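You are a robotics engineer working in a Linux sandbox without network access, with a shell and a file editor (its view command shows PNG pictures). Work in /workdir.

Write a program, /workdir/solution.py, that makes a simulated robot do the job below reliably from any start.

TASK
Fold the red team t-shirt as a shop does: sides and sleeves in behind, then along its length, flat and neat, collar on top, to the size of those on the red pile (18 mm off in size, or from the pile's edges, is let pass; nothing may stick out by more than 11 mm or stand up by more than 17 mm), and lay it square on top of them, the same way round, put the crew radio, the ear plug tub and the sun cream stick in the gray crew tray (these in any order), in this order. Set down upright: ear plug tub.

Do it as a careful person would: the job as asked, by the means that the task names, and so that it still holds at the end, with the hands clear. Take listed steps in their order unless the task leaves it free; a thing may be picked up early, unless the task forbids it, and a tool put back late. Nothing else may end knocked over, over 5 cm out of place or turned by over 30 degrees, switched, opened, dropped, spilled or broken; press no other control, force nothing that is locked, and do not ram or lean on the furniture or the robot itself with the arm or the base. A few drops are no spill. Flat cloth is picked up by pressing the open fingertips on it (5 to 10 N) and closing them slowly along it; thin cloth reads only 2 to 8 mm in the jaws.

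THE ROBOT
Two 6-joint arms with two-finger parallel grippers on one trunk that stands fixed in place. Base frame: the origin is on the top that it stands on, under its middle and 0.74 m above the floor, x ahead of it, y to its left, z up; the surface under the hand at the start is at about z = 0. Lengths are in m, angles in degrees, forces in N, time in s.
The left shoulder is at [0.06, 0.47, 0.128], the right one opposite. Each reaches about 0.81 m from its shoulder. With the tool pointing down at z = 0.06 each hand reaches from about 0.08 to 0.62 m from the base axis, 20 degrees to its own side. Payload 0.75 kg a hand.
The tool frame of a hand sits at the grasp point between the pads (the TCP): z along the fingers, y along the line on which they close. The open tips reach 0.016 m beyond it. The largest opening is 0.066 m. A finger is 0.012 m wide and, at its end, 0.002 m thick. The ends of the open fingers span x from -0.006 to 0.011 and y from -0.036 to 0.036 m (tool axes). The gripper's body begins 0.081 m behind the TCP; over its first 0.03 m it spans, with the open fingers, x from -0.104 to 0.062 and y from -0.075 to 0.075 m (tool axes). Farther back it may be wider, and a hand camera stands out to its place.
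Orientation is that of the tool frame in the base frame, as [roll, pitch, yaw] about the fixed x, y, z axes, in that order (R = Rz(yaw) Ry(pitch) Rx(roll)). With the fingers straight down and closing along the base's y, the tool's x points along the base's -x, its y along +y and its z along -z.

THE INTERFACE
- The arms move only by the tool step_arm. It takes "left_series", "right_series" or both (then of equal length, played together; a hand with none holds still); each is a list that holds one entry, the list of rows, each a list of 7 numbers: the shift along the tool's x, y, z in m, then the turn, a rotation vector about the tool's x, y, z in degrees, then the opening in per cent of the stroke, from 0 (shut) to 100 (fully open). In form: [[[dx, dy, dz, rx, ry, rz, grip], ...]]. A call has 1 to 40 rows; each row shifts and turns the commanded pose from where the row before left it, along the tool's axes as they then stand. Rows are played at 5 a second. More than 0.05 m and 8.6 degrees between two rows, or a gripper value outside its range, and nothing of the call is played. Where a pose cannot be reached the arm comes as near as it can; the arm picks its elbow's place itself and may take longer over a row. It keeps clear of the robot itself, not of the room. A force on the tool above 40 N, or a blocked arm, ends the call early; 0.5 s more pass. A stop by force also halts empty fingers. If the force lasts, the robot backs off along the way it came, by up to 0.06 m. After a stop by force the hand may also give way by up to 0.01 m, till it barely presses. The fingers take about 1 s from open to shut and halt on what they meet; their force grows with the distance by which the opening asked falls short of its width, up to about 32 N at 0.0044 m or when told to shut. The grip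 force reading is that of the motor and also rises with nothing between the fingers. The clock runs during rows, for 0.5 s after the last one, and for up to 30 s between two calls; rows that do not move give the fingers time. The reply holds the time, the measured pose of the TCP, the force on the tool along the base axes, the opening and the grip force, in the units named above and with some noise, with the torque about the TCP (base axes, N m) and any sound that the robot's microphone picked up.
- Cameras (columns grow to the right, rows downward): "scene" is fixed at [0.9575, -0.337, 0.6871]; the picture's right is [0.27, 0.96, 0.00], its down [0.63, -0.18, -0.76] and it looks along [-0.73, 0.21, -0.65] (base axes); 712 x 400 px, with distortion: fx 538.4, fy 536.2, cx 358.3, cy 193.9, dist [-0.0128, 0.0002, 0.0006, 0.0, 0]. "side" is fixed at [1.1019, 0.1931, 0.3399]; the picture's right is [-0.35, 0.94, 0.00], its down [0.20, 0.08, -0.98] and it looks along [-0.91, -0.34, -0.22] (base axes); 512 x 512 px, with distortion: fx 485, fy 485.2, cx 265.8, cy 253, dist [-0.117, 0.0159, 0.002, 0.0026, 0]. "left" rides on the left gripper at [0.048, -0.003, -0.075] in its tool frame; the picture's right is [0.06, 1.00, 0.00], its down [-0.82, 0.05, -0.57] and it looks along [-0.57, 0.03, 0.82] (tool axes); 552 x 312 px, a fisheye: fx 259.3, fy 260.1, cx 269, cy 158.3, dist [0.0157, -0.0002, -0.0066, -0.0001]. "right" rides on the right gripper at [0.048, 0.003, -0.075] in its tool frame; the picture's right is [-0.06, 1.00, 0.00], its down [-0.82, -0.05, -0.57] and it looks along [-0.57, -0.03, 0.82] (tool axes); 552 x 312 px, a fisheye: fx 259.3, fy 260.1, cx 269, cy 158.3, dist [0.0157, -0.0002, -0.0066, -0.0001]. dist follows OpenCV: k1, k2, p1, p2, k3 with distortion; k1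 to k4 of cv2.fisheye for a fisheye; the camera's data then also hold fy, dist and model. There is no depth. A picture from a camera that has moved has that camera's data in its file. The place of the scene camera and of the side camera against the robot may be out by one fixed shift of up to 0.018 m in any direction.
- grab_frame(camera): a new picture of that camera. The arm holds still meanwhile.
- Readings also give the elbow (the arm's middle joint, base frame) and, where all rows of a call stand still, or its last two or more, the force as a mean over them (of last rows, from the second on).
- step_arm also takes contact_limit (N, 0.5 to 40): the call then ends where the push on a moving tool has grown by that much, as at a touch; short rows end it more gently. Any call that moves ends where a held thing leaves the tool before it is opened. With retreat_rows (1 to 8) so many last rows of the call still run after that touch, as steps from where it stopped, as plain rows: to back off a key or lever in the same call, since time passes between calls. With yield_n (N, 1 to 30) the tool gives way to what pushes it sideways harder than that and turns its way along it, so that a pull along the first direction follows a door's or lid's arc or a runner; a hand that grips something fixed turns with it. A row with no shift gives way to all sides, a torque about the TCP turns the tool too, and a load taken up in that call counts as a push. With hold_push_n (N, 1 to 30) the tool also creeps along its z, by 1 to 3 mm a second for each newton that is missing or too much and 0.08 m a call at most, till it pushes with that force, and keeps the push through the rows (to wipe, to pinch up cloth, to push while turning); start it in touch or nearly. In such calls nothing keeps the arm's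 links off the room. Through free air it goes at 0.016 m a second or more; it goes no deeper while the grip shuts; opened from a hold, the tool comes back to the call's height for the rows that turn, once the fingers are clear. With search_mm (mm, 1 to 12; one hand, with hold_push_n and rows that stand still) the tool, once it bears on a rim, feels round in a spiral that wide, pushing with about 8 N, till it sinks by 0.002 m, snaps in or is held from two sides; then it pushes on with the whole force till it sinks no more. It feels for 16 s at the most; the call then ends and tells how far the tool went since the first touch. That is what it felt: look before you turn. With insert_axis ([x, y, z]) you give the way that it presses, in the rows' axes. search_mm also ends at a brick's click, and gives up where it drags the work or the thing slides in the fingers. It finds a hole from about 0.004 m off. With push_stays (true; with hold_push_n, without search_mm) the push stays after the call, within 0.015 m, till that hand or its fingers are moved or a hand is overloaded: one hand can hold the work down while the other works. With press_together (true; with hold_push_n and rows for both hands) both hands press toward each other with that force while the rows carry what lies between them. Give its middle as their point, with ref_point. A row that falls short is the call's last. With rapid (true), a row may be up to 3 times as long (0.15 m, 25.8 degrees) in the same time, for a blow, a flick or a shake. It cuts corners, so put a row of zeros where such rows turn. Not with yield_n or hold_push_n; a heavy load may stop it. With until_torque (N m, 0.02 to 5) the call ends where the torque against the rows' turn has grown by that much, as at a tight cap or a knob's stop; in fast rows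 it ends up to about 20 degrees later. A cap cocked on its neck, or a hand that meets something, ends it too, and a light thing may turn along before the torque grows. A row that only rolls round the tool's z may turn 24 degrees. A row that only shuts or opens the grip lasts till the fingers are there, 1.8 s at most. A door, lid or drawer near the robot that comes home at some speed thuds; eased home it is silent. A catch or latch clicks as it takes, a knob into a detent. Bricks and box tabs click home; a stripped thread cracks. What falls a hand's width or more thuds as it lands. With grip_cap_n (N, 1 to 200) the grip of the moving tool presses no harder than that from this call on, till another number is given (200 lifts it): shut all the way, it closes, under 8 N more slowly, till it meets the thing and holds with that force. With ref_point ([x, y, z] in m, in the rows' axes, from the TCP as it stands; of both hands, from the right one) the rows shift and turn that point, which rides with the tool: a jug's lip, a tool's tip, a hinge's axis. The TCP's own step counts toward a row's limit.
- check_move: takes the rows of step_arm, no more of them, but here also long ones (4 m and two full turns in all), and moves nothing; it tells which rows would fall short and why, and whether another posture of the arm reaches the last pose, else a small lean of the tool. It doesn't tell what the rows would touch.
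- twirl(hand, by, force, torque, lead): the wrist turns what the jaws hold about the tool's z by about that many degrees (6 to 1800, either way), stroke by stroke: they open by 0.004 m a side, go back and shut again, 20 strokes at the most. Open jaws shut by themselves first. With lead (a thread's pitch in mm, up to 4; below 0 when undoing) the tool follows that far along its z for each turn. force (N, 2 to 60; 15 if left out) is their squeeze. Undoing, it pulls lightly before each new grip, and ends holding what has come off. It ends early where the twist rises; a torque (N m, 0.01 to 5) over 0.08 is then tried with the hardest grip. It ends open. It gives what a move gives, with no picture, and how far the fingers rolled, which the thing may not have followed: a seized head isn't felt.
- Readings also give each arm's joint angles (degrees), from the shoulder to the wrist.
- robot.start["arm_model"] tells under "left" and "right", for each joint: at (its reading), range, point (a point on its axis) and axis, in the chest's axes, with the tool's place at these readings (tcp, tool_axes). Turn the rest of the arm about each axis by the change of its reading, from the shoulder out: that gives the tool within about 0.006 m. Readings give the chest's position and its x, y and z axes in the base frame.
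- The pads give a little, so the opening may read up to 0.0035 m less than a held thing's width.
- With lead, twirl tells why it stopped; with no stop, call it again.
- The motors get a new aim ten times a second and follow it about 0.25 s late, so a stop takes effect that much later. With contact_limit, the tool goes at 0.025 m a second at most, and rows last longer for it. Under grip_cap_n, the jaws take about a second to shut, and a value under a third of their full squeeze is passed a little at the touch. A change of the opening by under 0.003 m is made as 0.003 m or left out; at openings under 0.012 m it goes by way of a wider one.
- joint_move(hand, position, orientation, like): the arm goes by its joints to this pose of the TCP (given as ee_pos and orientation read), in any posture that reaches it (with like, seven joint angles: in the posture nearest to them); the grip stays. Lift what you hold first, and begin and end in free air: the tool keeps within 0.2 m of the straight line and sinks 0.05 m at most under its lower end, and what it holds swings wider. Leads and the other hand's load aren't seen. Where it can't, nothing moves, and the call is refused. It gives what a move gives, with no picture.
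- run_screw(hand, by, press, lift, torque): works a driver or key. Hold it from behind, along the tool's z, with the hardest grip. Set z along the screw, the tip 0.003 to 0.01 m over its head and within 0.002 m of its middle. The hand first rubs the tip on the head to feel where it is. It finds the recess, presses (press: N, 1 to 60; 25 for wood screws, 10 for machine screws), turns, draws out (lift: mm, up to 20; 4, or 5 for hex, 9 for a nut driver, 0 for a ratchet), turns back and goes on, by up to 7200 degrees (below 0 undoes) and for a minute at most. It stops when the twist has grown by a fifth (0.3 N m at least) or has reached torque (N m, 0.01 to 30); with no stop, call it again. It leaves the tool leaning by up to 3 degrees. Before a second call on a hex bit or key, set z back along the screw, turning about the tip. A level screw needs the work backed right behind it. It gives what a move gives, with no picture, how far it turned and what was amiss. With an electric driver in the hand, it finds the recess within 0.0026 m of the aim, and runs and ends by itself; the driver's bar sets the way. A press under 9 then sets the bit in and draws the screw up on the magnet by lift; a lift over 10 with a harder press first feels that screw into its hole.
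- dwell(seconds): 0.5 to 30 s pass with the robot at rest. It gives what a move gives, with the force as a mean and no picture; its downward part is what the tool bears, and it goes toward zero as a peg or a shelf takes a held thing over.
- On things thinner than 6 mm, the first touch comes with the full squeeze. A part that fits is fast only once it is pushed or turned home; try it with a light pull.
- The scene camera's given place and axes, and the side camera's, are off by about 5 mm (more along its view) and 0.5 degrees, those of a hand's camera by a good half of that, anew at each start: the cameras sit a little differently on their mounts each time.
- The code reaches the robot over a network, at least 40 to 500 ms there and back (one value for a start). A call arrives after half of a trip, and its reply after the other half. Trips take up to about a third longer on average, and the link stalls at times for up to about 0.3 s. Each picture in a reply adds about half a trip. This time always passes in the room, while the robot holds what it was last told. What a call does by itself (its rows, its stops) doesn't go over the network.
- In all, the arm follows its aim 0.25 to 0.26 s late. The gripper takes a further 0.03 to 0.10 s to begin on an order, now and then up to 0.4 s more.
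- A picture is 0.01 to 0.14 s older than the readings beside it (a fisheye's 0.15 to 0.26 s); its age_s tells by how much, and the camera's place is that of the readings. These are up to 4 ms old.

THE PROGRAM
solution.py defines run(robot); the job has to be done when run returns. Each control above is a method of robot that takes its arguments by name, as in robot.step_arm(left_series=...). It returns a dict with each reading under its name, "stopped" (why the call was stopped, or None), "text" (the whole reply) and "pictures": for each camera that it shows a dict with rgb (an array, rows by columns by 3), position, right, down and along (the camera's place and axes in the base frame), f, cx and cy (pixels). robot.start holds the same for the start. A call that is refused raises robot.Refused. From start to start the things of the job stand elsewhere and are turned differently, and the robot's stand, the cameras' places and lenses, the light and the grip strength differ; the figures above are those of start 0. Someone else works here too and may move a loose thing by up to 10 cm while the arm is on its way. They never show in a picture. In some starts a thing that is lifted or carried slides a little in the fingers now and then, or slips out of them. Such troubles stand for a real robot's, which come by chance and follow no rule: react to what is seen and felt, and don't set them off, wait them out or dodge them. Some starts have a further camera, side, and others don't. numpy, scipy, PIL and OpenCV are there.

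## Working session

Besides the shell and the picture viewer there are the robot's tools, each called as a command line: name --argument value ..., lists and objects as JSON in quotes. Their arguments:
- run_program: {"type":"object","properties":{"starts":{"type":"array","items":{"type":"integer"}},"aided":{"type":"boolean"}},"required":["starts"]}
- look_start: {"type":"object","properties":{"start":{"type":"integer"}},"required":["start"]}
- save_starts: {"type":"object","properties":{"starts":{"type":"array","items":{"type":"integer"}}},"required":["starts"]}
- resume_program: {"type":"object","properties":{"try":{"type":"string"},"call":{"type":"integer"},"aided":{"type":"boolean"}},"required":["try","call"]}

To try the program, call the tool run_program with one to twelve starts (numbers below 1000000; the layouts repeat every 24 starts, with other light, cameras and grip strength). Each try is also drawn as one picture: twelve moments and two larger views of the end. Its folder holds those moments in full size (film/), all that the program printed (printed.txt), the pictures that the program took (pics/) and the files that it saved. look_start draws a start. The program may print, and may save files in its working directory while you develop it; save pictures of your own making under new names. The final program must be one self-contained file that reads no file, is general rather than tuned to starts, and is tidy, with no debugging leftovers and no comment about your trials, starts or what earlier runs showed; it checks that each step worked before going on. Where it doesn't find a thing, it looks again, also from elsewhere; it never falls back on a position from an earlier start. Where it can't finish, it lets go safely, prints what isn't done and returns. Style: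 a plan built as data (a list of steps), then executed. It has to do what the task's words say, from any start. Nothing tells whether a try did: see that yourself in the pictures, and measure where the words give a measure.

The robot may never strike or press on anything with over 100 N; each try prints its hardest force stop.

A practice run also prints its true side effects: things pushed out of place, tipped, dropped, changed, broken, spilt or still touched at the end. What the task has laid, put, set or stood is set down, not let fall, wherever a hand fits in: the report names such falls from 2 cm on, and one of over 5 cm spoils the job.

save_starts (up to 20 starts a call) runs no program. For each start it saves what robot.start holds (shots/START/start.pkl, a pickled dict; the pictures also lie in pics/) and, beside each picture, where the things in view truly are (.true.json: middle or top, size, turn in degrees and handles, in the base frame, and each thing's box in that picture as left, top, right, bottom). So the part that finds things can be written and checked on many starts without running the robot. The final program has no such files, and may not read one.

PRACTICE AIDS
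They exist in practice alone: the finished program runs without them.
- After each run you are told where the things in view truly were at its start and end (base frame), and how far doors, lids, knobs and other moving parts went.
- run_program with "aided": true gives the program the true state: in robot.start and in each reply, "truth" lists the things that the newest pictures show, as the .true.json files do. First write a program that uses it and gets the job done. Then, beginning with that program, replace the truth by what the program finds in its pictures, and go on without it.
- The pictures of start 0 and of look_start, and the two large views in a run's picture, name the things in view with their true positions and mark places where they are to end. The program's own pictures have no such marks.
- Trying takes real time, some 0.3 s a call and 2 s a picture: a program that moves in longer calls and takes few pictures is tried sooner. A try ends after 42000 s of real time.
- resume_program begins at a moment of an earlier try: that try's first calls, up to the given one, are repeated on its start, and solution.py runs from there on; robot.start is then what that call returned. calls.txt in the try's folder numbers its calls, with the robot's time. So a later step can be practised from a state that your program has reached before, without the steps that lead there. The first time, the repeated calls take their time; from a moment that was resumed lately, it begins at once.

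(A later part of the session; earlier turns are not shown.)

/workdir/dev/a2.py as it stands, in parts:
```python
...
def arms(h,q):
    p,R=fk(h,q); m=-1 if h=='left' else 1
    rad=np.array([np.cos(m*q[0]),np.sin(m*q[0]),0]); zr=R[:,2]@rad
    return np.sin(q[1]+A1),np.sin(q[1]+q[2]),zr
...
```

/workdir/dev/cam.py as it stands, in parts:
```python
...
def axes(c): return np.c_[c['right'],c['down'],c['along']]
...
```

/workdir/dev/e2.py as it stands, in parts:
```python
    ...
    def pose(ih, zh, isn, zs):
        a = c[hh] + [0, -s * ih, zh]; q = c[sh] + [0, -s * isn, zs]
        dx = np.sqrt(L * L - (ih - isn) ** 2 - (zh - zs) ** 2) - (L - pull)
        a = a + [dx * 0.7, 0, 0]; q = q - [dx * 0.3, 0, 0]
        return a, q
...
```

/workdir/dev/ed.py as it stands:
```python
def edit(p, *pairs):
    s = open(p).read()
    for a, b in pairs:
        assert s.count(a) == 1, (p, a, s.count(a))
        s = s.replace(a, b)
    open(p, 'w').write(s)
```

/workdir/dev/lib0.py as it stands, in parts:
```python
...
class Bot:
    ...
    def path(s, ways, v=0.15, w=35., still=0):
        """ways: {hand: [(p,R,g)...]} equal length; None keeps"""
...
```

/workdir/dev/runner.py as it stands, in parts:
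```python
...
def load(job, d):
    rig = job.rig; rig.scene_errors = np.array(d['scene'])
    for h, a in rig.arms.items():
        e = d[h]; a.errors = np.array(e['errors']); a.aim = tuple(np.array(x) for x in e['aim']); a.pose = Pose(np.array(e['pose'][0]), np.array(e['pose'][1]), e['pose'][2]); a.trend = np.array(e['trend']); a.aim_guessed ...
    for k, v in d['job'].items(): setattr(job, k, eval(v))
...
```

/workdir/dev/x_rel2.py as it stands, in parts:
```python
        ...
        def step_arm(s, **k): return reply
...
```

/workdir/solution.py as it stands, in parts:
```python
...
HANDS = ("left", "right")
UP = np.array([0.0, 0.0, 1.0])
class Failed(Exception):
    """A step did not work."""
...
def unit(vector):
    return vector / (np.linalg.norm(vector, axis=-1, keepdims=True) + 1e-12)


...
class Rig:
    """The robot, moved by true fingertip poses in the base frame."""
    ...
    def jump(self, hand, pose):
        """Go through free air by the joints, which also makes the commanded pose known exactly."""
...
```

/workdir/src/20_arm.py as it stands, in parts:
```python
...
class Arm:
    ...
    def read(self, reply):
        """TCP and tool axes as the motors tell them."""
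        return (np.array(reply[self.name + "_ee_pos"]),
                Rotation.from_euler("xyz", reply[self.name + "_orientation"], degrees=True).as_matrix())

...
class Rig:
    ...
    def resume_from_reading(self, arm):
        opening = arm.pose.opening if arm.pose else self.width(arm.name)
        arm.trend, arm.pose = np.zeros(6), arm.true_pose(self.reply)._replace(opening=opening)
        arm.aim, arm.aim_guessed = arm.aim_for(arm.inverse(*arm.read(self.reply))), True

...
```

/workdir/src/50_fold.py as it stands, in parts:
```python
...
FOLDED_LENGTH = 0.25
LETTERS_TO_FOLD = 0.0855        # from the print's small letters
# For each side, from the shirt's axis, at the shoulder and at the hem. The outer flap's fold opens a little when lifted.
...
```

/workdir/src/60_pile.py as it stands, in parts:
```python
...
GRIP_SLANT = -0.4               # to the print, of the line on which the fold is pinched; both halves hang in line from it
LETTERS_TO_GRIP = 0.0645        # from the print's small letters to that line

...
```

View /workdir/runs/159_start704/film.png

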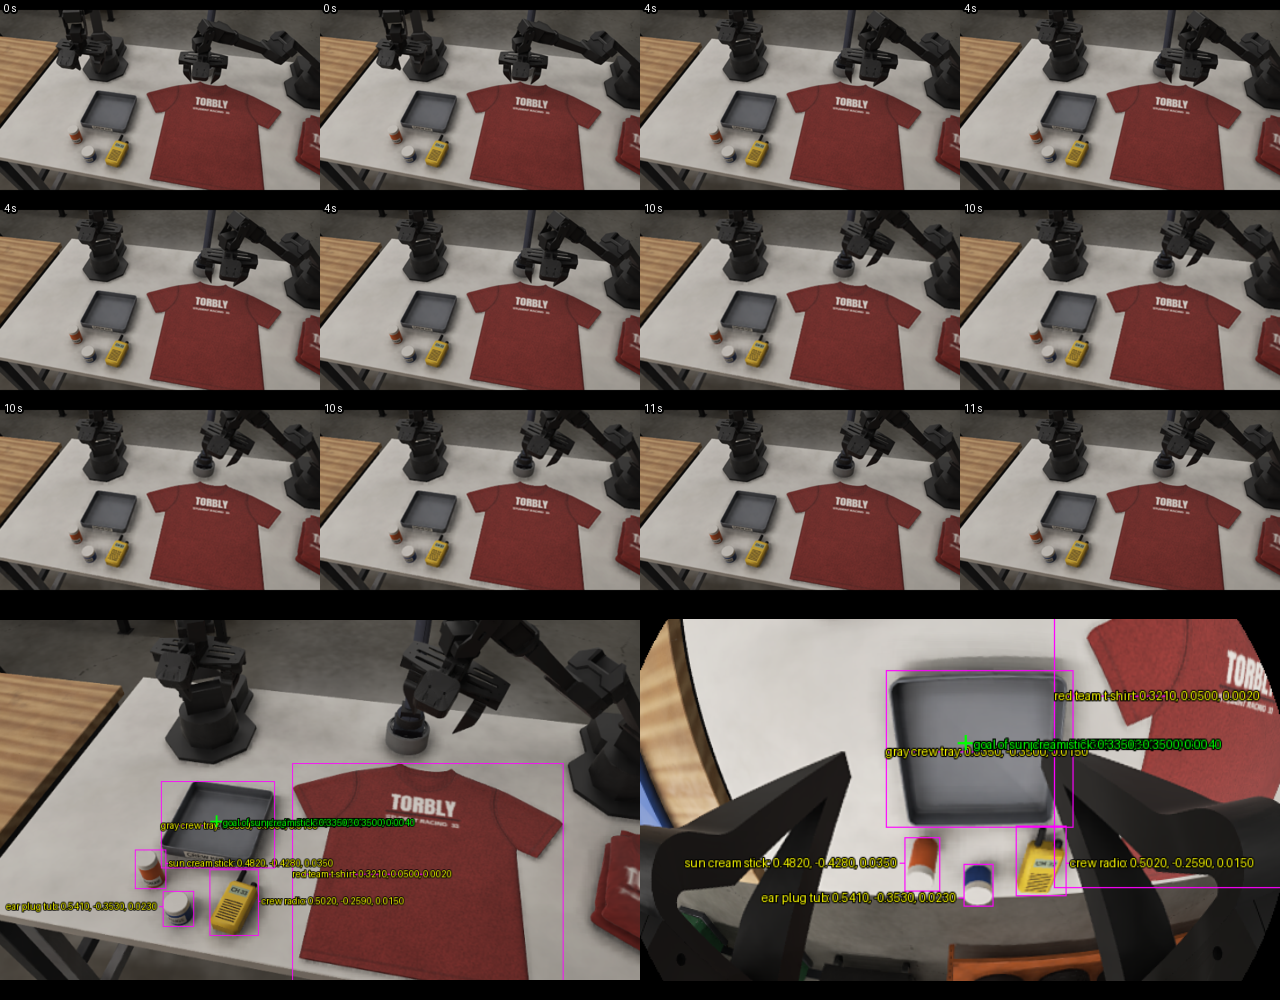

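View /workdir/view/a.png

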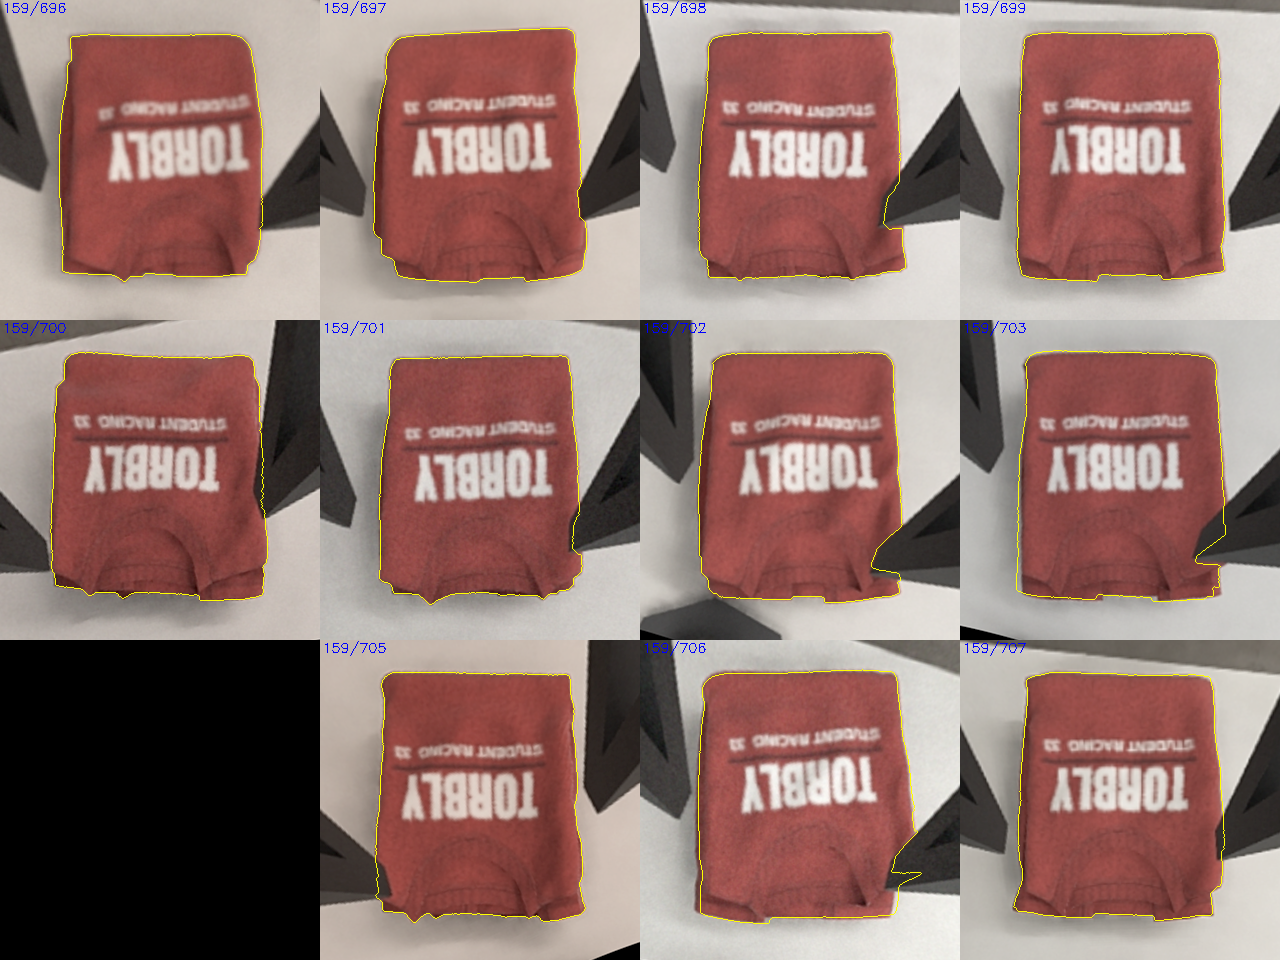

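```bash
cd /workdir && sed -n 1,62p src/40_calibrate.py; sed -n 1,74p src/20_arm.py; sed -n 98,260p src/20_arm.py
```

```text
# ---------------------------------------------------------------- the shirt as it lies

# One half of the shirt's pattern: u from the collar's tips to the hem, v across.
HALF_PATTERN = np.array([(0.0175, 0), (0.0155, 0.0241), (0.0088, 0.0469), (0, 0.0573), (0.0125, 0.0705),
                         (0.0503, 0.1688), (0.1198, 0.2854), (0.2239, 0.2199), (0.2067, 0.182), (0.5036, 0.182)])
SHIRT_LENGTH, BODY_HALF_WIDTH = HALF_PATTERN[-1]
SLEEVE_HALF_WIDTH = HALF_PATTERN[:, 1].max()
SHOULDER_U = 0.025
CLOTH_Z = 0.003
FOLD_HEIGHT = 0.016


@dataclass
class Shirt:
    """The shirt on a level, with its frame between the collar's tips.

    edges holds for each side that is folded in (1 left, -1 right) how far its fold lies
    from the frame's axis at the shoulder, half way down and at the far end.
    """
    frame: Frame
    length: float = SHIRT_LENGTH
    edges: dict = field(default_factory=dict)
    skew: float = 0.0
    level: float = 0.0

    def stations(self):
        return np.linspace(SHOULDER_U, self.length, 3)

    def edge(self, side, u):
        return np.interp(u, self.stations(), self.edges[side])

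    def own_outline(self):
        doubled = self.length < 0.75 * SHIRT_LENGTH
        halves = []
        for side in (1, -1):
            half = prism(HALF_PATTERN, CLOTH_Z, CLOTH_Z)
            if side in self.edges:
                top = FOLD_HEIGHT * (2 if doubled else 1) - 0.006
                half = np.vstack([half[:5], prism(np.c_[self.stations(), self.edges[side]], 0.006, top)])
            half[-1, 0] = self.length + side * self.skew
            halves.append(half * [1, side, 1, 1] + [0, 0, self.level, self.level])
        return np.vstack([halves[0], halves[1][:0:-1]])

    def outline(self):
        return placed(self.own_outline(), self.frame)

    def values(self):
        return np.concatenate([astuple(self.frame), [self.length, self.skew], *self.edges.values()])

    def with_values(self, values):
        return replace(self, frame=Frame(*values[:3]), length=values[3], skew=values[4],
                       edges=dict(zip(self.edges, values[5:].reshape(-1, 3))))

    def centred(self):
        """The same shirt with its axis midway between two side folds."""
        if len(self.edges) < 2:
            return self
        line = np.polyfit(self.stations(), (self.edges[1] - self.edges[-1]) / 2, 1)
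        frame = Frame(*self.frame.at(0, line[1])[:2], self.frame.yaw + np.degrees(line[0]))
        edges = {side: edge - side * np.polyval(line, self.stations()) for side, edge in self.edges.items()}
        return replace(self, frame=frame, edges=edges, skew=self.skew + line[0] * self.edges[1][-1])

# ---------------------------------------------------------------- arms

UPPER_ARM, ELBOW_OFFSET, FOREARM, HAND = 0.306, 11.31, 0.300, 0.200
TIP = 0.016                     # fingertips beyond the TCP
STROKE = 0.066
WRIST_REACH = 0.594             # from the shoulder, short of a stretched arm
WRIST_BEND = 124.5              # short of that joint's end
BASE_CLEARANCE = 0.18           # of the gripper's body from the shoulder's axis
ROW_TIME, ROW_SHIFT, ROW_TURN, ROWS_PER_CALL = 0.2, 0.049, 8.4, 40
TRAVEL = 0.22                   # speed through free air

# Where a hand is to be: the point between the fingertips, the tool's axes, the opening.
Pose = namedtuple("Pose", "tip axes opening", defaults=(None, None, None))
Stop = namedtuple("Stop", "reason rows_left")


class Arm:
    """One arm: its kinematics, the errors of its readings, and the sag and friction of its joints."""

    # Joint offsets (degrees), shift of the base, shift and turn of the camera on its mount.
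    ERROR_SPREAD = np.array([0.7, 0.4, 0.5, 2, 2, 4, 0.005, 0.002, 0.002, 0.002, 0.002, 0.002, 0.3, 0.3, 0.3])

    def __init__(self, name):
        self.name = name
        self.side = 1 if name == "left" else -1
        self.shoulder = np.array([0.06, 0.47 * self.side, 0.128])
        self.rest_pose = Pose(np.array([0.24, 0.36 * self.side, 0.24]), tool_axes(), STROKE)
        self.errors = np.zeros(len(self.ERROR_SPREAD))
        self.aim = None             # the TCP pose that the robot was last told
        self.aim_guessed = True
        self.pose = None            # the true pose that this aim is meant to give
        self.trend = np.zeros(6)    # the way in which each joint last moved, -1 to 1

    def forward(self, q):
        """TCP and tool axes for joint angles in degrees."""
        waist = turn(UP * q[0])
        forearm = waist @ turn([0, q[1] + q[2], 0])
        axes = forearm @ turn(UP * q[3]) @ turn([0, q[4], 0]) @ turn(UP * q[5])
        upper = waist @ turn([0, q[1] + ELBOW_OFFSET, 0])
        return self.shoulder + UPPER_ARM * upper[:, 2] + FOREARM * forearm[:, 2] + HAND * axes[:, 2], axes

    def inverse(self, tcp, axes):
        wrist = tcp - HAND * axes[:, 2] - self.shoulder
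        bend = np.arccos(np.clip((wrist @ wrist - UPPER_ARM ** 2 - FOREARM ** 2) / (2 * UPPER_ARM * FOREARM), -1, 1))
        upper = (np.arctan2(np.hypot(*wrist[:2]), wrist[2])
                 - np.arctan2(FOREARM * np.sin(bend), UPPER_ARM + FOREARM * np.cos(bend)))
        waist, upper, bend = np.degrees([np.arctan2(wrist[1], wrist[0]), upper, bend])
        m = (turn(UP * waist) @ turn([0, upper + bend, 0])).T @ axes
        wrist_angles = np.arctan2(m[1, 2], m[0, 2]), np.arccos(np.clip(m[2, 2], -1, 1)), np.arctan2(m[2, 1], -m[2, 0])
        return np.array([waist, upper - ELBOW_OFFSET, bend + ELBOW_OFFSET, *np.degrees(wrist_angles)])

    def read(self, reply):
        """TCP and tool axes as the motors tell them."""
        return (np.array(reply[self.name + "_ee_pos"]),
                Rotation.from_euler("xyz", reply[self.name + "_orientation"], degrees=True).as_matrix())

    def true_tcp(self, q, errors=None):
        errors = self.errors if errors is None else errors
        tcp, axes = self.forward(q + errors[:6])
        return tcp + errors[6:9], axes

    def true_pose(self, reply):
        tcp, axes = self.true_tcp(self.inverse(*self.read(reply)))
        return Pose(tcp + TIP * axes[:, 2], axes, reply[self.name + "_width"])

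    def joints_for(self, pose):
        return self.inverse(pose.tip - TIP * pose.axes[:, 2] - self.errors[6:9], pose.axes) - self.errors[:6]

    def stretch(self, tip, axes):
        return np.linalg.norm(tip - (TIP + HAND) * axes[:, 2] - self.errors[6:9] - self.shoulder)

    def joints_allow(self, pose):
        return self.stretch(pose.tip, pose.axes) <= WRIST_REACH and self.joints_for(pose)[4] <= WRIST_BEND

        sag = np.array([0, 0.16 + 0.8 * upper + 0.63 * forearm + 0.18 * ahead, 0.28 * forearm + 0.2 * ahead,
                        -0.45 * aside * forearm, 0, 0])
        friction = np.array([0.07, 0.12 + 0.5 * abs(sag[1]), 0.28 + 0.3 * abs(sag[2]), 0.13, 0.18, 0.14])
        return self.forward(q - sag + friction * self.trend)

    def row_to(self, pose, rapid):
        """The step_arm row that leads to pose; the arm's state is carried on to it."""
        q = self.joints_for(pose)
        self.trend = np.clip(self.trend + (q - self.joints_for(self.pose)) / 0.1, -1, 1)
        tcp, axes = self.aim_for(q)
        shift, rotation = self.aim[1].T @ (tcp - self.aim[0]), turn_of(self.aim[1].T @ axes)
        for part, limit in ((shift, ROW_SHIFT), (rotation, ROW_TURN)):
            part *= min(1.0, limit * (3 if rapid else 1) / (np.linalg.norm(part) + 1e-12))
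        self.aim, self.pose = (self.aim[0] + self.aim[1] @ shift, self.aim[1] @ turn(rotation)), pose
        return [float(value) for value in (*shift, *rotation, np.clip(100 * pose.opening / STROKE, 0, 100))]


def between(a, b, share):
    return Pose(a.tip + share * (b.tip - a.tip), a.axes @ turn(share * turn_of(a.axes.T @ b.axes)), b.opening)


class Rig:
    """The robot, moved by true fingertip poses in the base frame."""

    def __init__(self, robot):
        self.robot = robot
        self.reply = robot.start
        self.arms = {name: Arm(name) for name in HANDS}
        self.scene_errors = np.zeros(6)
        for arm in self.arms.values():
            self.resume_from_reading(arm)

    def resume_from_reading(self, arm):
        opening = arm.pose.opening if arm.pose else self.width(arm.name)
        arm.trend, arm.pose = np.zeros(6), arm.true_pose(self.reply)._replace(opening=opening)
        arm.aim, arm.aim_guessed = arm.aim_for(arm.inverse(*arm.read(self.reply))), True

    def where(self, hand):
        return self.arms[hand].true_pose(self.reply)

    def width(self, hand):
        return self.reply[hand + "_width"]

    def jump(self, hand, pose):
        """Go through free air by the joints, which also makes the commanded pose known exactly."""
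        arm = self.arms[hand]
        joints = arm.joints_for(pose)
        tcp, axes = arm.forward(joints)
        angles = Rotation.from_matrix(axes).as_euler("xyz", degrees=True)
        try:
            self.reply = self.robot.joint_move(hand=hand, position=tcp.tolist(), orientation=angles.tolist(),
                                               like=np.insert(joints, 2, 0).tolist())
        except self.robot.Refused:
            return self.move({hand: [pose._replace(opening=None)]}, speed=TRAVEL)
        arm.aim, arm.aim_guessed, arm.trend = (tcp, axes), False, np.zeros(6)
        arm.pose = pose._replace(opening=arm.pose.opening)
        if self.reply["stopped"]:
            self.resume_from_reading(arm)
            raise Failed(f"the {hand} arm was stopped: {self.reply['stopped']}")

    def route(self, ways, speed=0.15, turn_speed=35.0, rest=0, start=None):
        """One pose a row for each hand, straight from way point to way point, the hands in step.

        What a way point leaves out stays as it was.
        """
        rows = {hand: [start[hand][-1] if start else self.arms[hand].pose] for hand in ways}
        for points in zip(*ways.values()):
            legs = {hand: (rows[hand][-1], Pose(*(old if new is None else new
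                                                  for old, new in zip(rows[hand][-1], point))))
                    for hand, point in zip(ways, points)}
            seconds = max(max(np.linalg.norm(b.tip - a.tip) / speed,
                              np.linalg.norm(turn_of(a.axes.T @ b.axes)) / turn_speed) for a, b in legs.values())
            count = max(1, int(np.ceil(seconds / ROW_TIME - 0.01)))
            for hand, (a, b) in legs.items():
                rows[hand] += [between(a, b, (i + 1) / count) for i in range(count)]
        return {hand: (start[hand] if start else []) + poses[1:] + poses[-1:] * rest for hand, poses in rows.items()}

    def play(self, rows, **options):
        """Play one pose a row. Returns the Stop if the robot ends early."""
        rows = {hand: [self.arms[hand].within_reach(pose) for pose in poses] for hand, poses in rows.items()}
        for first in range(0, len(next(iter(rows.values()))), ROWS_PER_CALL):
            series = {hand + "_series": [[self.arms[hand].row_to(pose, options.get("rapid"))
                                          for pose in poses[first:first + ROWS_PER_CALL]]] for hand, poses in rows.items()}
            self.reply = self.robot.step_arm(**series, **options)
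            reason = self.reply["stopped"] or ("out of reach" if "out of reach" in self.reply["text"] else None)
            if reason:
                for hand in rows:
                    self.resume_from_reading(self.arms[hand])
                row = re.search(r"row (\d+)", reason)
                played = first + max(1, int(row[1]) - 1 if row else 0)
                return Stop(reason, {hand: poses[played:] for hand, poses in rows.items()})
        return None

    def run(self, rows, **options):
        stop = self.play(rows, **options)
        if stop:
            raise Blocked(f"the move ended early: {stop.reason}")

    def move(self, ways, **pace):
        self.run(self.route(ways, **pace))

    def park(self, hands=HANDS):
        self.move({hand: [self.arms[hand].rest_pose] for hand in hands}, speed=TRAVEL)
        for hand in hands:
            if self.arms[hand].aim_guessed:
                self.jump(hand, self.arms[hand].rest_pose)

    def look(self, camera):
        picture = self.robot.grab_frame(camera=camera)["pictures"][camera]
        return View(self, camera, picture)
```

save_starts --starts '[704]'

```text
shots/704: start.pkl, pics/000_scene.true.json, pics/000_right.true.json, pics/000_left.true.json, pics/000_side.true.json
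```

```bash
cd /workdir && python3 - <<'E'
import pickle,glob
s=pickle.load(open('shots/704/start.pkl','rb'))
for k,v in s.items():
    if k.startswith(('left','right','chest')): print(k,v)
import numpy as np
P=[]
for f in glob.glob('shots/*/start.pkl'):
    t=pickle.load(open(f,'rb')); P.append((int(f.split('/')[1])%24,f.split('/')[1],np.round(t['left_ee_pos'],2).tolist(),np.round(t['left_joint angles']).tolist()))
for p in sorted(P):
    if p[0] in (0,8): print(p)
E
grep -n -A48 "^def find_open_shirt" src/40_calibrate.py | cut -d- -f2-; grep -n -B12 "^def find_open_shirt" src/40_calibrate.py | cut -d- -f2-; head -12 runs/157_start680/calls.txt; python3 - <<'E'
import cv2,numpy as np
a=[cv2.imread(f'/workdir/runs/{r}/pics/{n}_scene.png') for r in ('159_start704','157_start680') for n in ('000','003')]
cv2.imwrite('/workdir/view/b.png',np.vstack([np.hstack(a[:2]),np.hstack(a[2:])]))
E
```

```text
left_ee_pos [0.2882, -0.0156, 0.2019]
left_orientation [179.0, -0.5, 179.8]
left_ft_force [0.0, -0.6, -0.7]
left_wrist_torque [0.16, 0.04, 0.01]
left_width 0.066
left_grip_force 0.0
left_joint angles [64.8, 52.0, 0.0, 11.2, 0.0, 118.0, 64.6]
left_elbow [0.176, 0.223, 0.2659]
right_ee_pos [0.3448, -0.3808, 0.2411]
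right_orientation [-179.8, -0.7, -179.9]
right_ft_force [-0.4, -0.6, -0.1]
right_wrist_torque [-0.04, 0.0, 0.0]
right_width 0.066
right_grip_force 0.1
right_joint angles [17.4, -11.0, 0.0, 99.7, 0.0, 92.1, 17.2]
right_elbow [0.0611, -0.47, 0.4339]
chest position [0.0001, 0.0001, 0.1281]
chest axes [[1.0, 0.0, 0.0], [0.0, 1.0, 0.0], [0.0, 0.0, 1.0]]
(0, '0', [0.29, 0.01, 0.2], [64.0, 35.0, 0.0, 42.0, 0.0, 104.0, 63.0])
(8, '704', [0.29, -0.02, 0.2], [65.0, 52.0, 0.0, 11.0, 0.0, 118.0, 65.0])
(8, '8', [0.4, 0.47, 0.24], [0.0, -4.0, 0.0, 93.0, -0.0, 92.0, -0.0])
164:def find_open_shirt(job):
    rig, base = job.rig, Frame(0, 0, 0)
    for hand, arm in rig.arms.items():
        rig.jump(hand, arm.rest_pose)
    for look in SEARCH_LOOKS:
        views = [rig.look("scene")] + look_with_each_hand(rig, base, [look])
        rough, score = match_outline(views, RED, Shirt(base).own_outline(), range(-30, 31, 3))
        frame = score > 0.5 and calibrate(rig, views + look_with_each_hand(rig, rough, CALIBRATION_LOOKS), rough)
        if frame:
            job.shirt = Shirt(frame)
            return
    raise Failed("no open shirt is to be seen")


    x, misfit = robust_fit(residuals_for, start, spread, [16, 16, 12, 8, 8, 6, 4, 4, 3, 2, 2, 1.5, 1, 1, 0.7, 0.7, 0.7])
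    if len(misfit) < 400 or np.median(np.abs(misfit)) > 0.5:
        return None
    rig.scene_errors = x[share["scene"]]
    for arm in rig.arms.values():
        joints = arm.joints_for(arm.pose)
        arm.errors = x[share[arm.name]]
        tcp, axes = arm.true_tcp(joints)
        arm.pose = Pose(tcp + TIP * axes[:, 2], axes, arm.pose.opening)
    return Frame(*x[:3])


164:def find_open_shirt(job):
1 1.5 s joint_move
2 2.7 s joint_move
3 2.9 s grab_frame
4 5.3 s step_arm
5 5.5 s grab_frame
6 7.4 s step_arm
7 9.5 s step_arm
8 9.7 s grab_frame
9 11.6 s step_arm
10 13.7 s step_arm
11 14.0 s grab_frame
12 16.4 s step_arm
```

View /workdir/view/b.png

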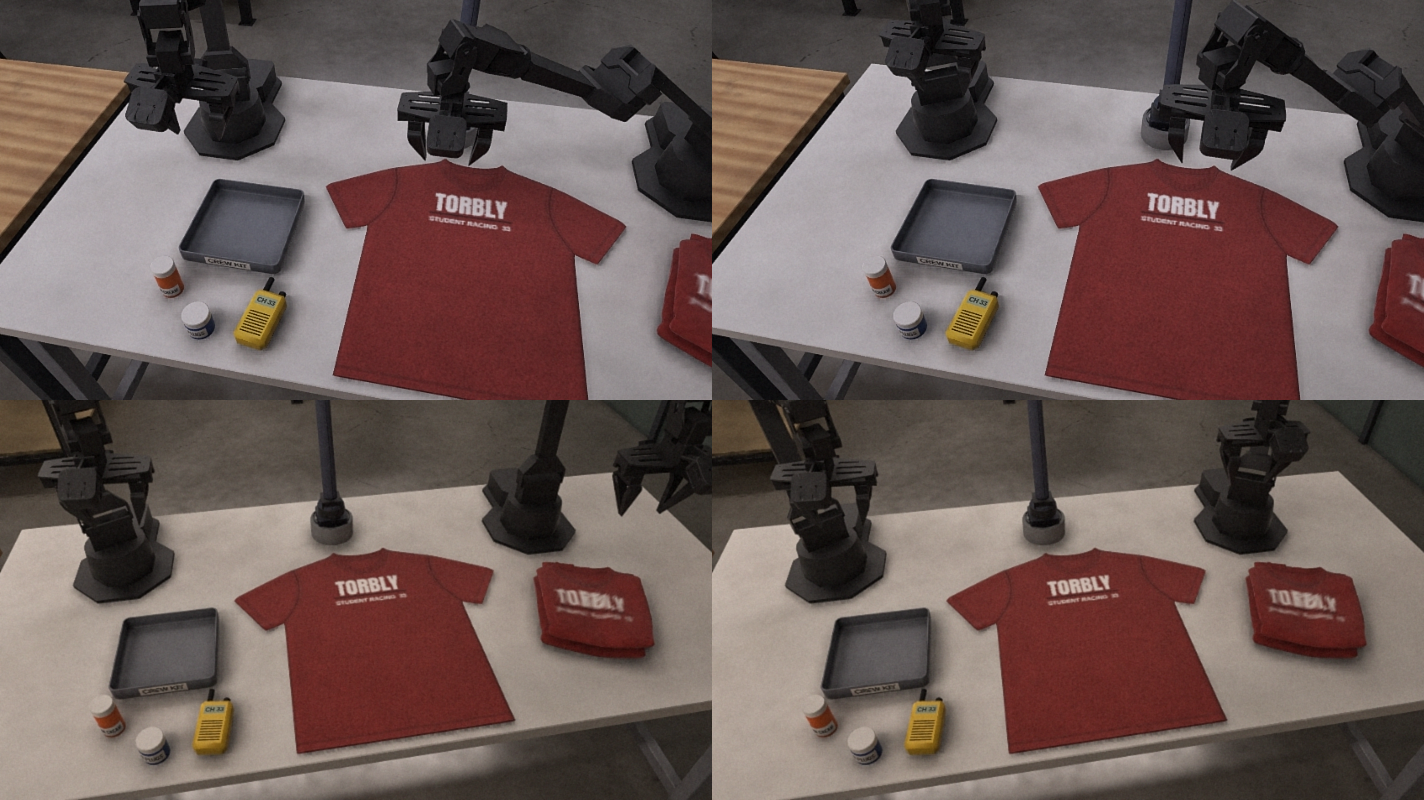

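```bash
cd /workdir; cat src/[0-9]*.py > solution.py; cat >> solution.py <<'E'


def run(robot):
    print(robot.start["stopped"], robot.start["text"][:900])
    rig = Rig(robot)
    for i in range(3):
        try:
            rig.jump("left", rig.arms["left"].rest_pose)
        except Exception as e:
            print("exc", repr(e))
        print(i, rig.reply["stopped"], rig.reply["left_ee_pos"], rig.reply["left_joint angles"], rig.reply["text"][:250])
E
```

```text
(no output)
```

resume_program --try "159_start704" --call 1

```text
start 704: the program ran to its end; ended at 5 s after 3 calls; force stops 0; side effects: none; picture: runs/161_start704/film.png
truly, at the start (base frame, m): red team t-shirt middle [0.321, 0.05, 0.002], its own corners (two of the hem, then the upper outer ends) [[0.581, -0.132, 0.002], [0.581, 0.232, 0.003], [0.194, 0.324, 0.003], [0.194, -0.224, 0.003]], the middle of its top edge [0.097, 0.05, 0.002], 100% lying open; crew radio middle [0.502, -0.259, 0.015], turned 82.0 degrees; gray crew tray top [0.335, -0.35, 0.004], turned 90.0 degrees; ear plug tub middle [0.541, -0.353, 0.023], turned 69.0 degrees; sun cream stick middle [0.482, -0.428, 0.035], turned 88.0 degrees; gray crew tray middle [0.335, -0.35, 0.015], turned 90.0 degrees
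truly, at the end (base frame, m): red team t-shirt middle [0.321, 0.05, 0.002], its own corners (two of the hem, then the upper outer ends) [[0.581, -0.132, 0.002], [0.581, 0.232, 0.003], [0.194, 0.324, 0.003], [0.194, -0.224, 0.003]], the middle of its top edge [0.097, 0.05, 0.002], 100% lying open; crew radio middle [0.502, -0.259, 0.015], turned 82.0 degrees; gray crew tray top [0.335, -0.35, 0.004], turned 90.0 degrees; ear plug tub middle [0.541, -0.353, 0.023], turned 69.0 degrees; sun cream stick middle [0.482, -0.428, 0.035], turned 88.0 degrees; gray crew tray middle [0.335, -0.35, 0.015], turned 90.0 degrees
None time_s: 2.8
left_ee_pos: [0.3481, 0.0502, 0.2601]
left_orientation: [-178.8, 0.8, 180.0]
left_ft_force: [0.3, -0.5, -3.6]
left_wrist_torque: [-0.14, -0.09, 0.02]
left_width: 0.066
left_grip_force: 0.1
left_joint angles: [55.6, 50.1, 0.0, 1.8, 0.0, 126.7, 55.5]
left_elbow: [0.2122, 0.2492, 0.2751]
right_ee_pos: [0.3449, -0.3808, 0.2411]
right_orientation: [-179.8, -0.7, -179.9]
right_ft_force: [-0.2, -0.4, -0.6]
right_wrist_torque: [0.02, 0.04, -0.01]
right_width: 0.066
right_grip_force: 0.0
right_joint angles: [17.4, -11.0, 0.0, 99.7, 0.0, 92.1, 17.2]
right_elbow: [0.0611, -0.47, 0.4339]
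chest position: [0.0001, 0.0001, 0.1281]
chest axes: [[1.0, 0.0, 0.0], [0.0, 1.0, 0.0], [0.0, 0.0, 1.0]]
0 None [0.348, 0.0502, 0.2604] [55.6, 50.1, 0.0, 1.7, 0.0, 126.7, 55.5] time_s: 3.6
left_ee_pos: [0.348, 0.0502, 0.2604]
left_orientation: [-178.8, 0.9, 180.0]
left_ft_force: [1.0, 0.5, -4.5]
left_wrist_torque: [-0.11, -0.08, 0.01]
left_width: 0.066
left_grip_force: 0.0
left_joint angles: [55.6, 50.1, 0.0, 1.7, 0.0, 126.
1 None [0.348, 0.0503, 0.2609] [55.6, 50.1, 0.0, 1.7, 0.0, 126.8, 55.5] time_s: 4.4
left_ee_pos: [0.348, 0.0503, 0.2609]
left_orientation: [-178.8, 0.9, 180.0]
left_ft_force: [0.2, 1.0, -2.6]
left_wrist_torque: [-0.1, -0.05, 0.0]
left_width: 0.066
left_grip_force: 0.1
left_joint angles: [55.6, 50.1, 0.0, 1.7, 0.0, 126.8,
2 None [0.348, 0.0504, 0.2612] [55.6, 50.0, 0.0, 1.7, 0.0, 126.8, 55.5] time_s: 5.3
left_ee_pos: [0.348, 0.0504, 0.2612]
left_orientation: [-178.8, 0.9, 180.0]
left_ft_force: [0.5, 0.8, -4.6]
left_wrist_torque: [-0.07, -0.07, 0.01]
left_width: 0.066
left_grip_force: 0.0
left_joint angles: [55.6, 50.0, 0.0, 1.7, 0.0, 126.
```

```bash
cd /workdir && cp dev/final_159.py solution.py; grep -n "\.jump(" src/*.py
```

```text
src/20_arm.py:203:                self.jump(hand, self.arms[hand].rest_pose)
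src/40_calibrate.py:167:        rig.jump(hand, arm.rest_pose)
src/70_tray.py:332:            rig.jump("right", rig.arms["right"].rest_pose)
src/90_run.py:8:            rig.jump(hand, arm.rest_pose)
```

```bash
cd /workdir && python3 - <<'E'
import sys; sys.path.insert(0,'dev')
from ed import edit
edit('src/20_arm.py',
 ("BASE_CLEARANCE = 0.18 ","BENT_ELBOW = 18                 # below this reading the arm counts as stretched\nBASE_CLEARANCE = 0.18 "),
 ('''    def jump(self, hand, pose):
''','''    def elbow(self, hand):
        return self.reply[hand + "_joint angles"][3]

    def bend_elbow(self, hand):
        """Swing the forearm of a stretched arm down. Drawn straight in, its elbow may fold the wrong way."""
        arm, rows = self.arms[hand], 8
        if self.elbow(hand) >= BENT_ELBOW:
            return
        (tcp, axes), elbow = arm.read(self.reply), np.array(self.reply[hand + "_elbow"])
        swing = (BENT_ELBOW + 8 - self.elbow(hand)) * unit(np.cross(UP, elbow - arm.shoulder))
        row = [0, 0, 0, *(axes.T @ swing / rows).tolist(), 100]
        self.reply = self.robot.step_arm(**{hand + "_series": [[row] * rows]}, ref_point=(axes.T @ (elbow - tcp)).tolist())
        self.resume_from_reading(arm)

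    def jump(self, hand, pose):
'''),
 ('''        if self.reply["stopped"]:
            self.resume_from_reading(arm)
            raise Failed(f"the {hand} arm was stopped: {self.reply['stopped']}")
''','''        if self.reply["stopped"] or np.linalg.norm(arm.read(self.reply)[0] - tcp) > 0.08:
            self.resume_from_reading(arm)
            raise Failed(f"the {hand} arm did not get there: {self.reply['stopped'] or 'it fell short'}")
'''))
edit('src/40_calibrate.py',("        rig.jump(hand, arm.rest_pose)\n","        rig.bend_elbow(hand)\n        rig.jump(hand, arm.rest_pose)\n"))
E
cat src/[0-9]*.py > solution.py; cat >> solution.py <<'E'


def run(robot):
    rig = Rig(robot)
    for hand in HANDS:
        for f in (rig.bend_elbow, lambda h: rig.jump(h, rig.arms[h].rest_pose)):
            try:
                f(hand)
            except Exception as e:
                print("exc", repr(e))
            print(hand, rig.reply["stopped"], rig.reply[hand + "_ee_pos"], rig.reply[hand + "_joint angles"])
E
```

```text
(no output)
```

resume_program --try "159_start704" --call 0

```text
refused: call: 1 to 8 in that try
```

resume_program --try "159_start704" --call 1

```text
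start 704: the program ran to its end; ended at 10 s after 3 calls; force stops 0; side effects: none; picture: runs/162_start704/film.png
truly, at the start (base frame, m): red team t-shirt middle [0.321, 0.05, 0.002], its own corners (two of the hem, then the upper outer ends) [[0.581, -0.132, 0.002], [0.581, 0.232, 0.003], [0.194, 0.324, 0.003], [0.194, -0.224, 0.003]], the middle of its top edge [0.097, 0.05, 0.002], 100% lying open; crew radio middle [0.502, -0.259, 0.015], turned 82.0 degrees; gray crew tray top [0.335, -0.35, 0.004], turned 90.0 degrees; ear plug tub middle [0.541, -0.353, 0.023], turned 69.0 degrees; sun cream stick middle [0.482, -0.428, 0.035], turned 88.0 degrees; gray crew tray middle [0.335, -0.35, 0.015], turned 90.0 degrees
truly, at the end (base frame, m): red team t-shirt middle [0.321, 0.05, 0.002], its own corners (two of the hem, then the upper outer ends) [[0.581, -0.132, 0.002], [0.581, 0.232, 0.003], [0.194, 0.324, 0.003], [0.194, -0.224, 0.003]], the middle of its top edge [0.097, 0.05, 0.002], 100% lying open; crew radio middle [0.502, -0.259, 0.015], turned 82.0 degrees; gray crew tray top [0.335, -0.35, 0.004], turned 90.0 degrees; ear plug tub middle [0.541, -0.353, 0.023], turned 69.0 degrees; sun cream stick middle [0.482, -0.428, 0.035], turned 88.0 degrees; gray crew tray middle [0.335, -0.35, 0.015], turned 90.0 degrees; folded team t-shirt middle [0.359, 0.476, 0.031], turned 70.0 degrees; folded team t-shirt middle [0.36, 0.47, 0.01], turned 67.0 degrees
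left stopped in row 8 (left hand): the arm was blocked; the commanded pose is now the measured one [0.5025, 0.1943, 0.1934] [37.1, 58.4, 0.0, 1.2, -17.2, 127.0, 25.3]
left None [0.2411, 0.3594, 0.2534] [31.8, -27.0, 0.0, 111.1, -0.4, 96.8, 31.6]
right None [0.345, -0.3807, 0.2413] [17.4, -11.0, 0.0, 99.6, 0.0, 92.1, 17.3]
right None [0.2426, -0.359, 0.2538] [31.3, -27.0, 0.0, 111.0, 0.0, 96.4, 31.2]
```

View /workdir/view/zn.png

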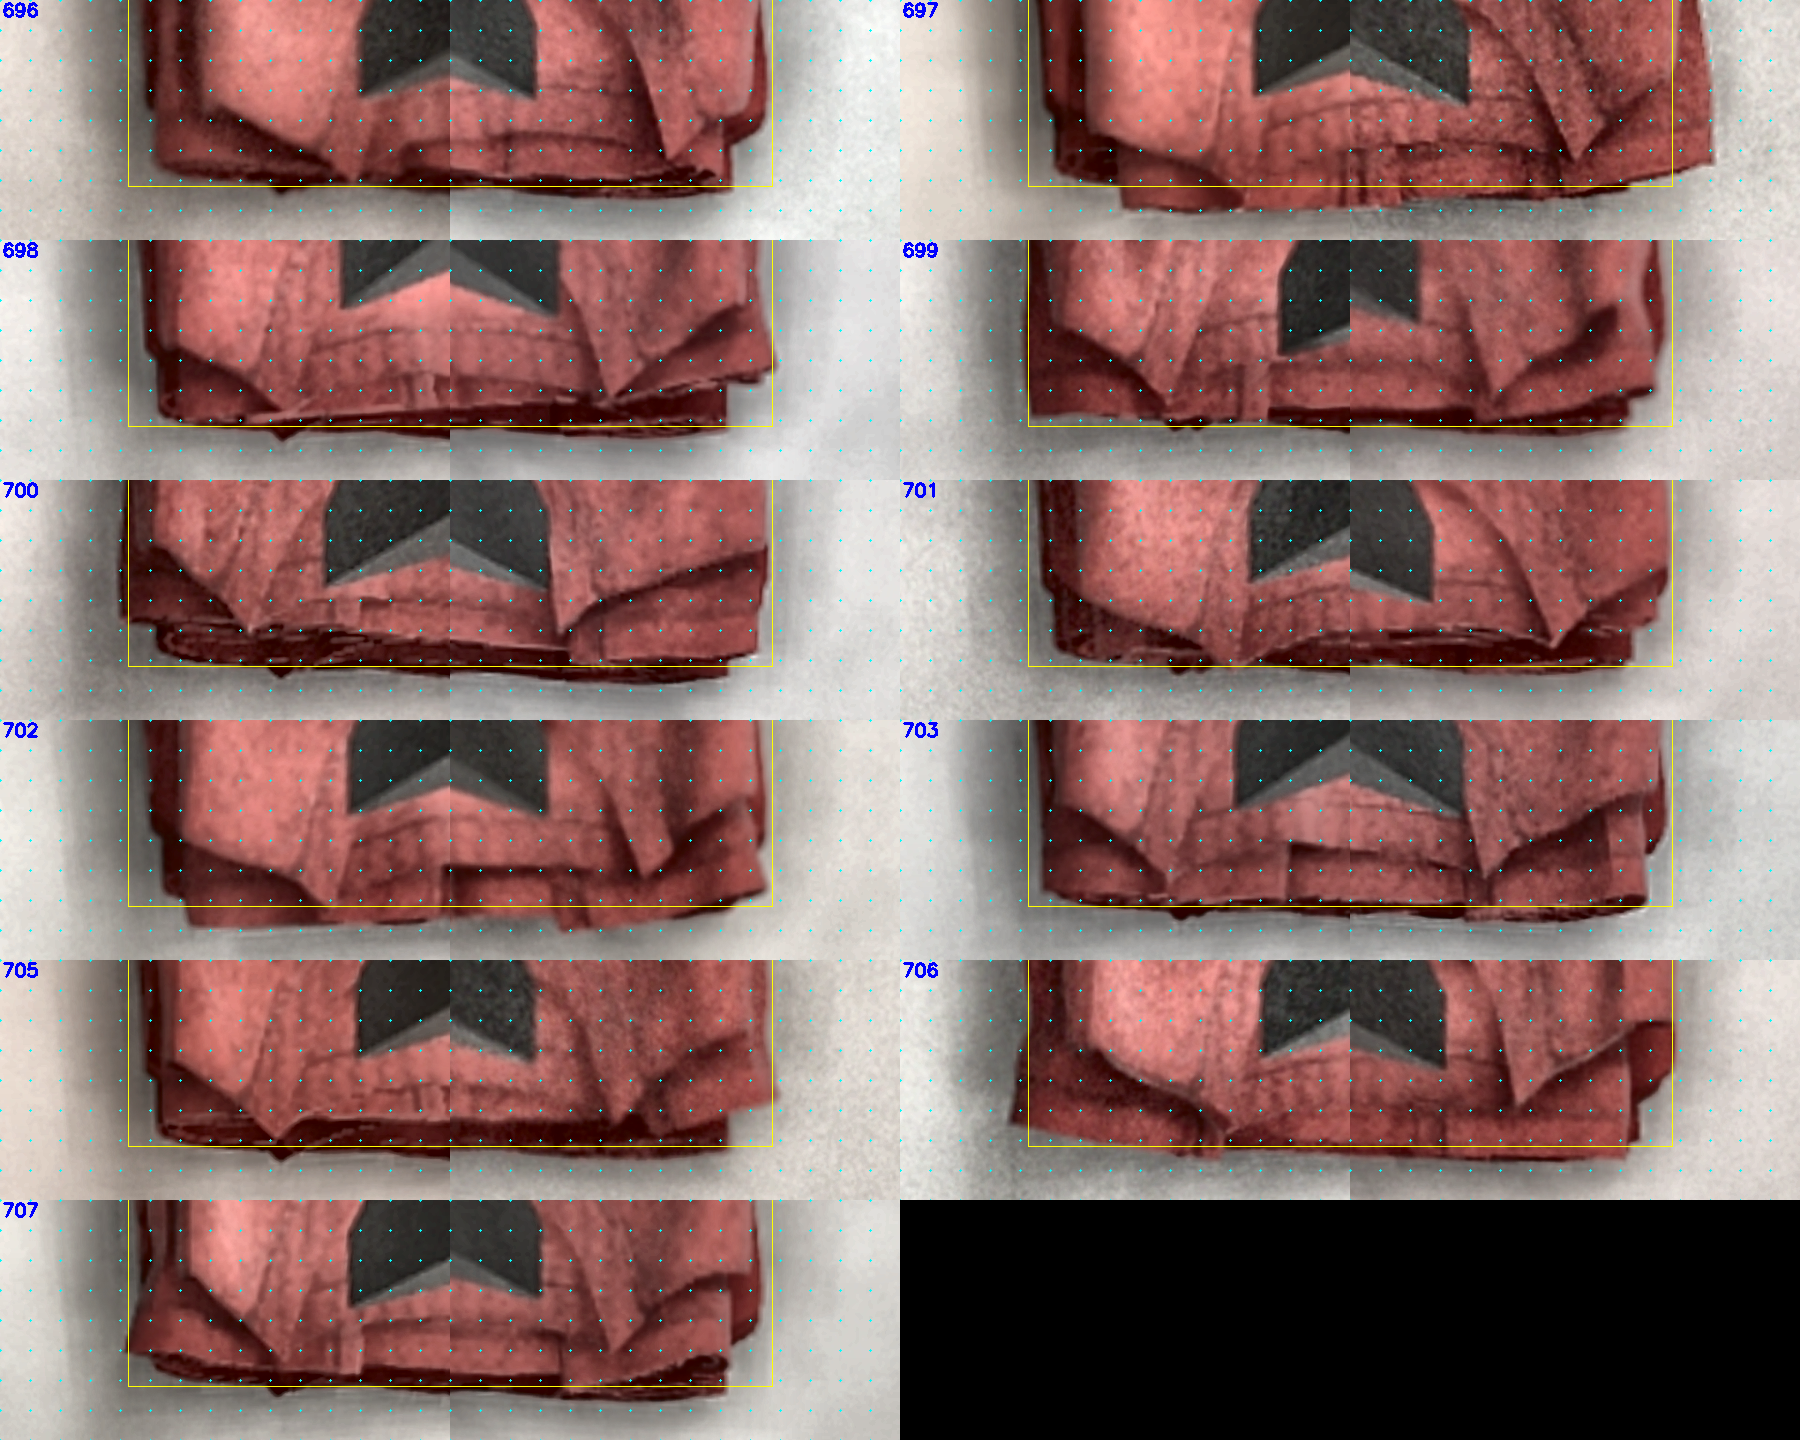

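```bash
cd /workdir && python3 - <<'E'
import sys; sys.path.insert(0,'dev')
from ed import edit
edit('src/20_arm.py',
 ('''    def route(self, ways,''','''    def draw_in(self, hand, tries=3):
        """Bring a hand from wherever it starts to its rest pose."""
        self.bend_elbow(hand)
        try:
            self.jump(hand, self.arms[hand].rest_pose)
        except Failed:
            if tries == 1:
                raise
            self.draw_in(hand, tries - 1)

    def route(self, ways,'''))
edit('src/40_calibrate.py',("    for hand, arm in rig.arms.items():\n        rig.bend_elbow(hand)\n        rig.jump(hand, arm.rest_pose)\n","    for hand in HANDS:\n        rig.draw_in(hand)\n"))
edit('src/60_pile.py',("LETTERS_TO_GRIP = 0.0645        #","LETTERS_TO_GRIP = 0.065         #"))
edit('src/50_fold.py',("LETTERS_TO_FOLD = 0.0855        #","LETTERS_TO_FOLD = 0.086         #"))
E
cat src/[0-9]*.py > solution.py; python3 -c "import solution; print(solution.HANDS, solution.Rig.draw_in, len(solution.PLAN))"; grep -c "^def run" solution.py; diff solution.py dev/final_159.py; cp solution.py dev/final_163.py; cp -r src src_old26
```

```text
('left', 'right') <function Rig.draw_in at 0x7fe4ea9932e0> 14
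1
116d115
< BENT_ELBOW = 18                 # below this reading the arm counts as stretched
250,263d248
<     def elbow(self, hand):
<         return self.reply[hand + "_joint angles"][3]
< 
<     def bend_elbow(self, hand):
<         """Swing the forearm of a stretched arm down. Drawn straight in, its elbow may fold the wrong way."""
<         arm, rows = self.arms[hand], 8
<         if self.elbow(hand) >= BENT_ELBOW:
<             return
<         (tcp, axes), elbow = arm.read(self.reply), np.array(self.reply[hand + "_elbow"])
<         swing = (BENT_ELBOW + 8 - self.elbow(hand)) * unit(np.cross(UP, elbow - arm.shoulder))
<         row = [0, 0, 0, *(axes.T @ swing / rows).tolist(), 100]
<         self.reply = self.robot.step_arm(**{hand + "_series": [[row] * rows]}, ref_point=(axes.T @ (elbow - tcp)).tolist())
<         self.resume_from_reading(arm)
< 
277c262
<         if self.reply["stopped"] or np.linalg.norm(arm.read(self.reply)[0] - tcp) > 0.08:
---
>         if self.reply["stopped"]:
279,289c264
<             raise Failed(f"the {hand} arm did not get there: {self.reply['stopped'] or 'it fell short'}")
< 
<     def draw_in(self, hand, tries=3):
<         """Bring a hand from wherever it starts to its rest pose."""
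<         self.bend_elbow(hand)
<         try:
<             self.jump(hand, self.arms[hand].rest_pose)
<         except Failed:
<             if tries == 1:
<                 raise
<             self.draw_in(hand, tries - 1)
---
>             raise Failed(f"the {hand} arm was stopped: {self.reply['stopped']}")
714,715c689,690
<     for hand in HANDS:
<         rig.draw_in(hand)
---
>     for hand, arm in rig.arms.items():
>         rig.jump(hand, arm.rest_pose)
729c704
< LETTERS_TO_FOLD = 0.086         # from the print's small letters
---
> LETTERS_TO_FOLD = 0.0855        # from the print's small letters
1078c1053
< LETTERS_TO_GRIP = 0.065         # from the print's small letters to that line
---
> LETTERS_TO_GRIP = 0.0645        # from the print's small letters to that line
```

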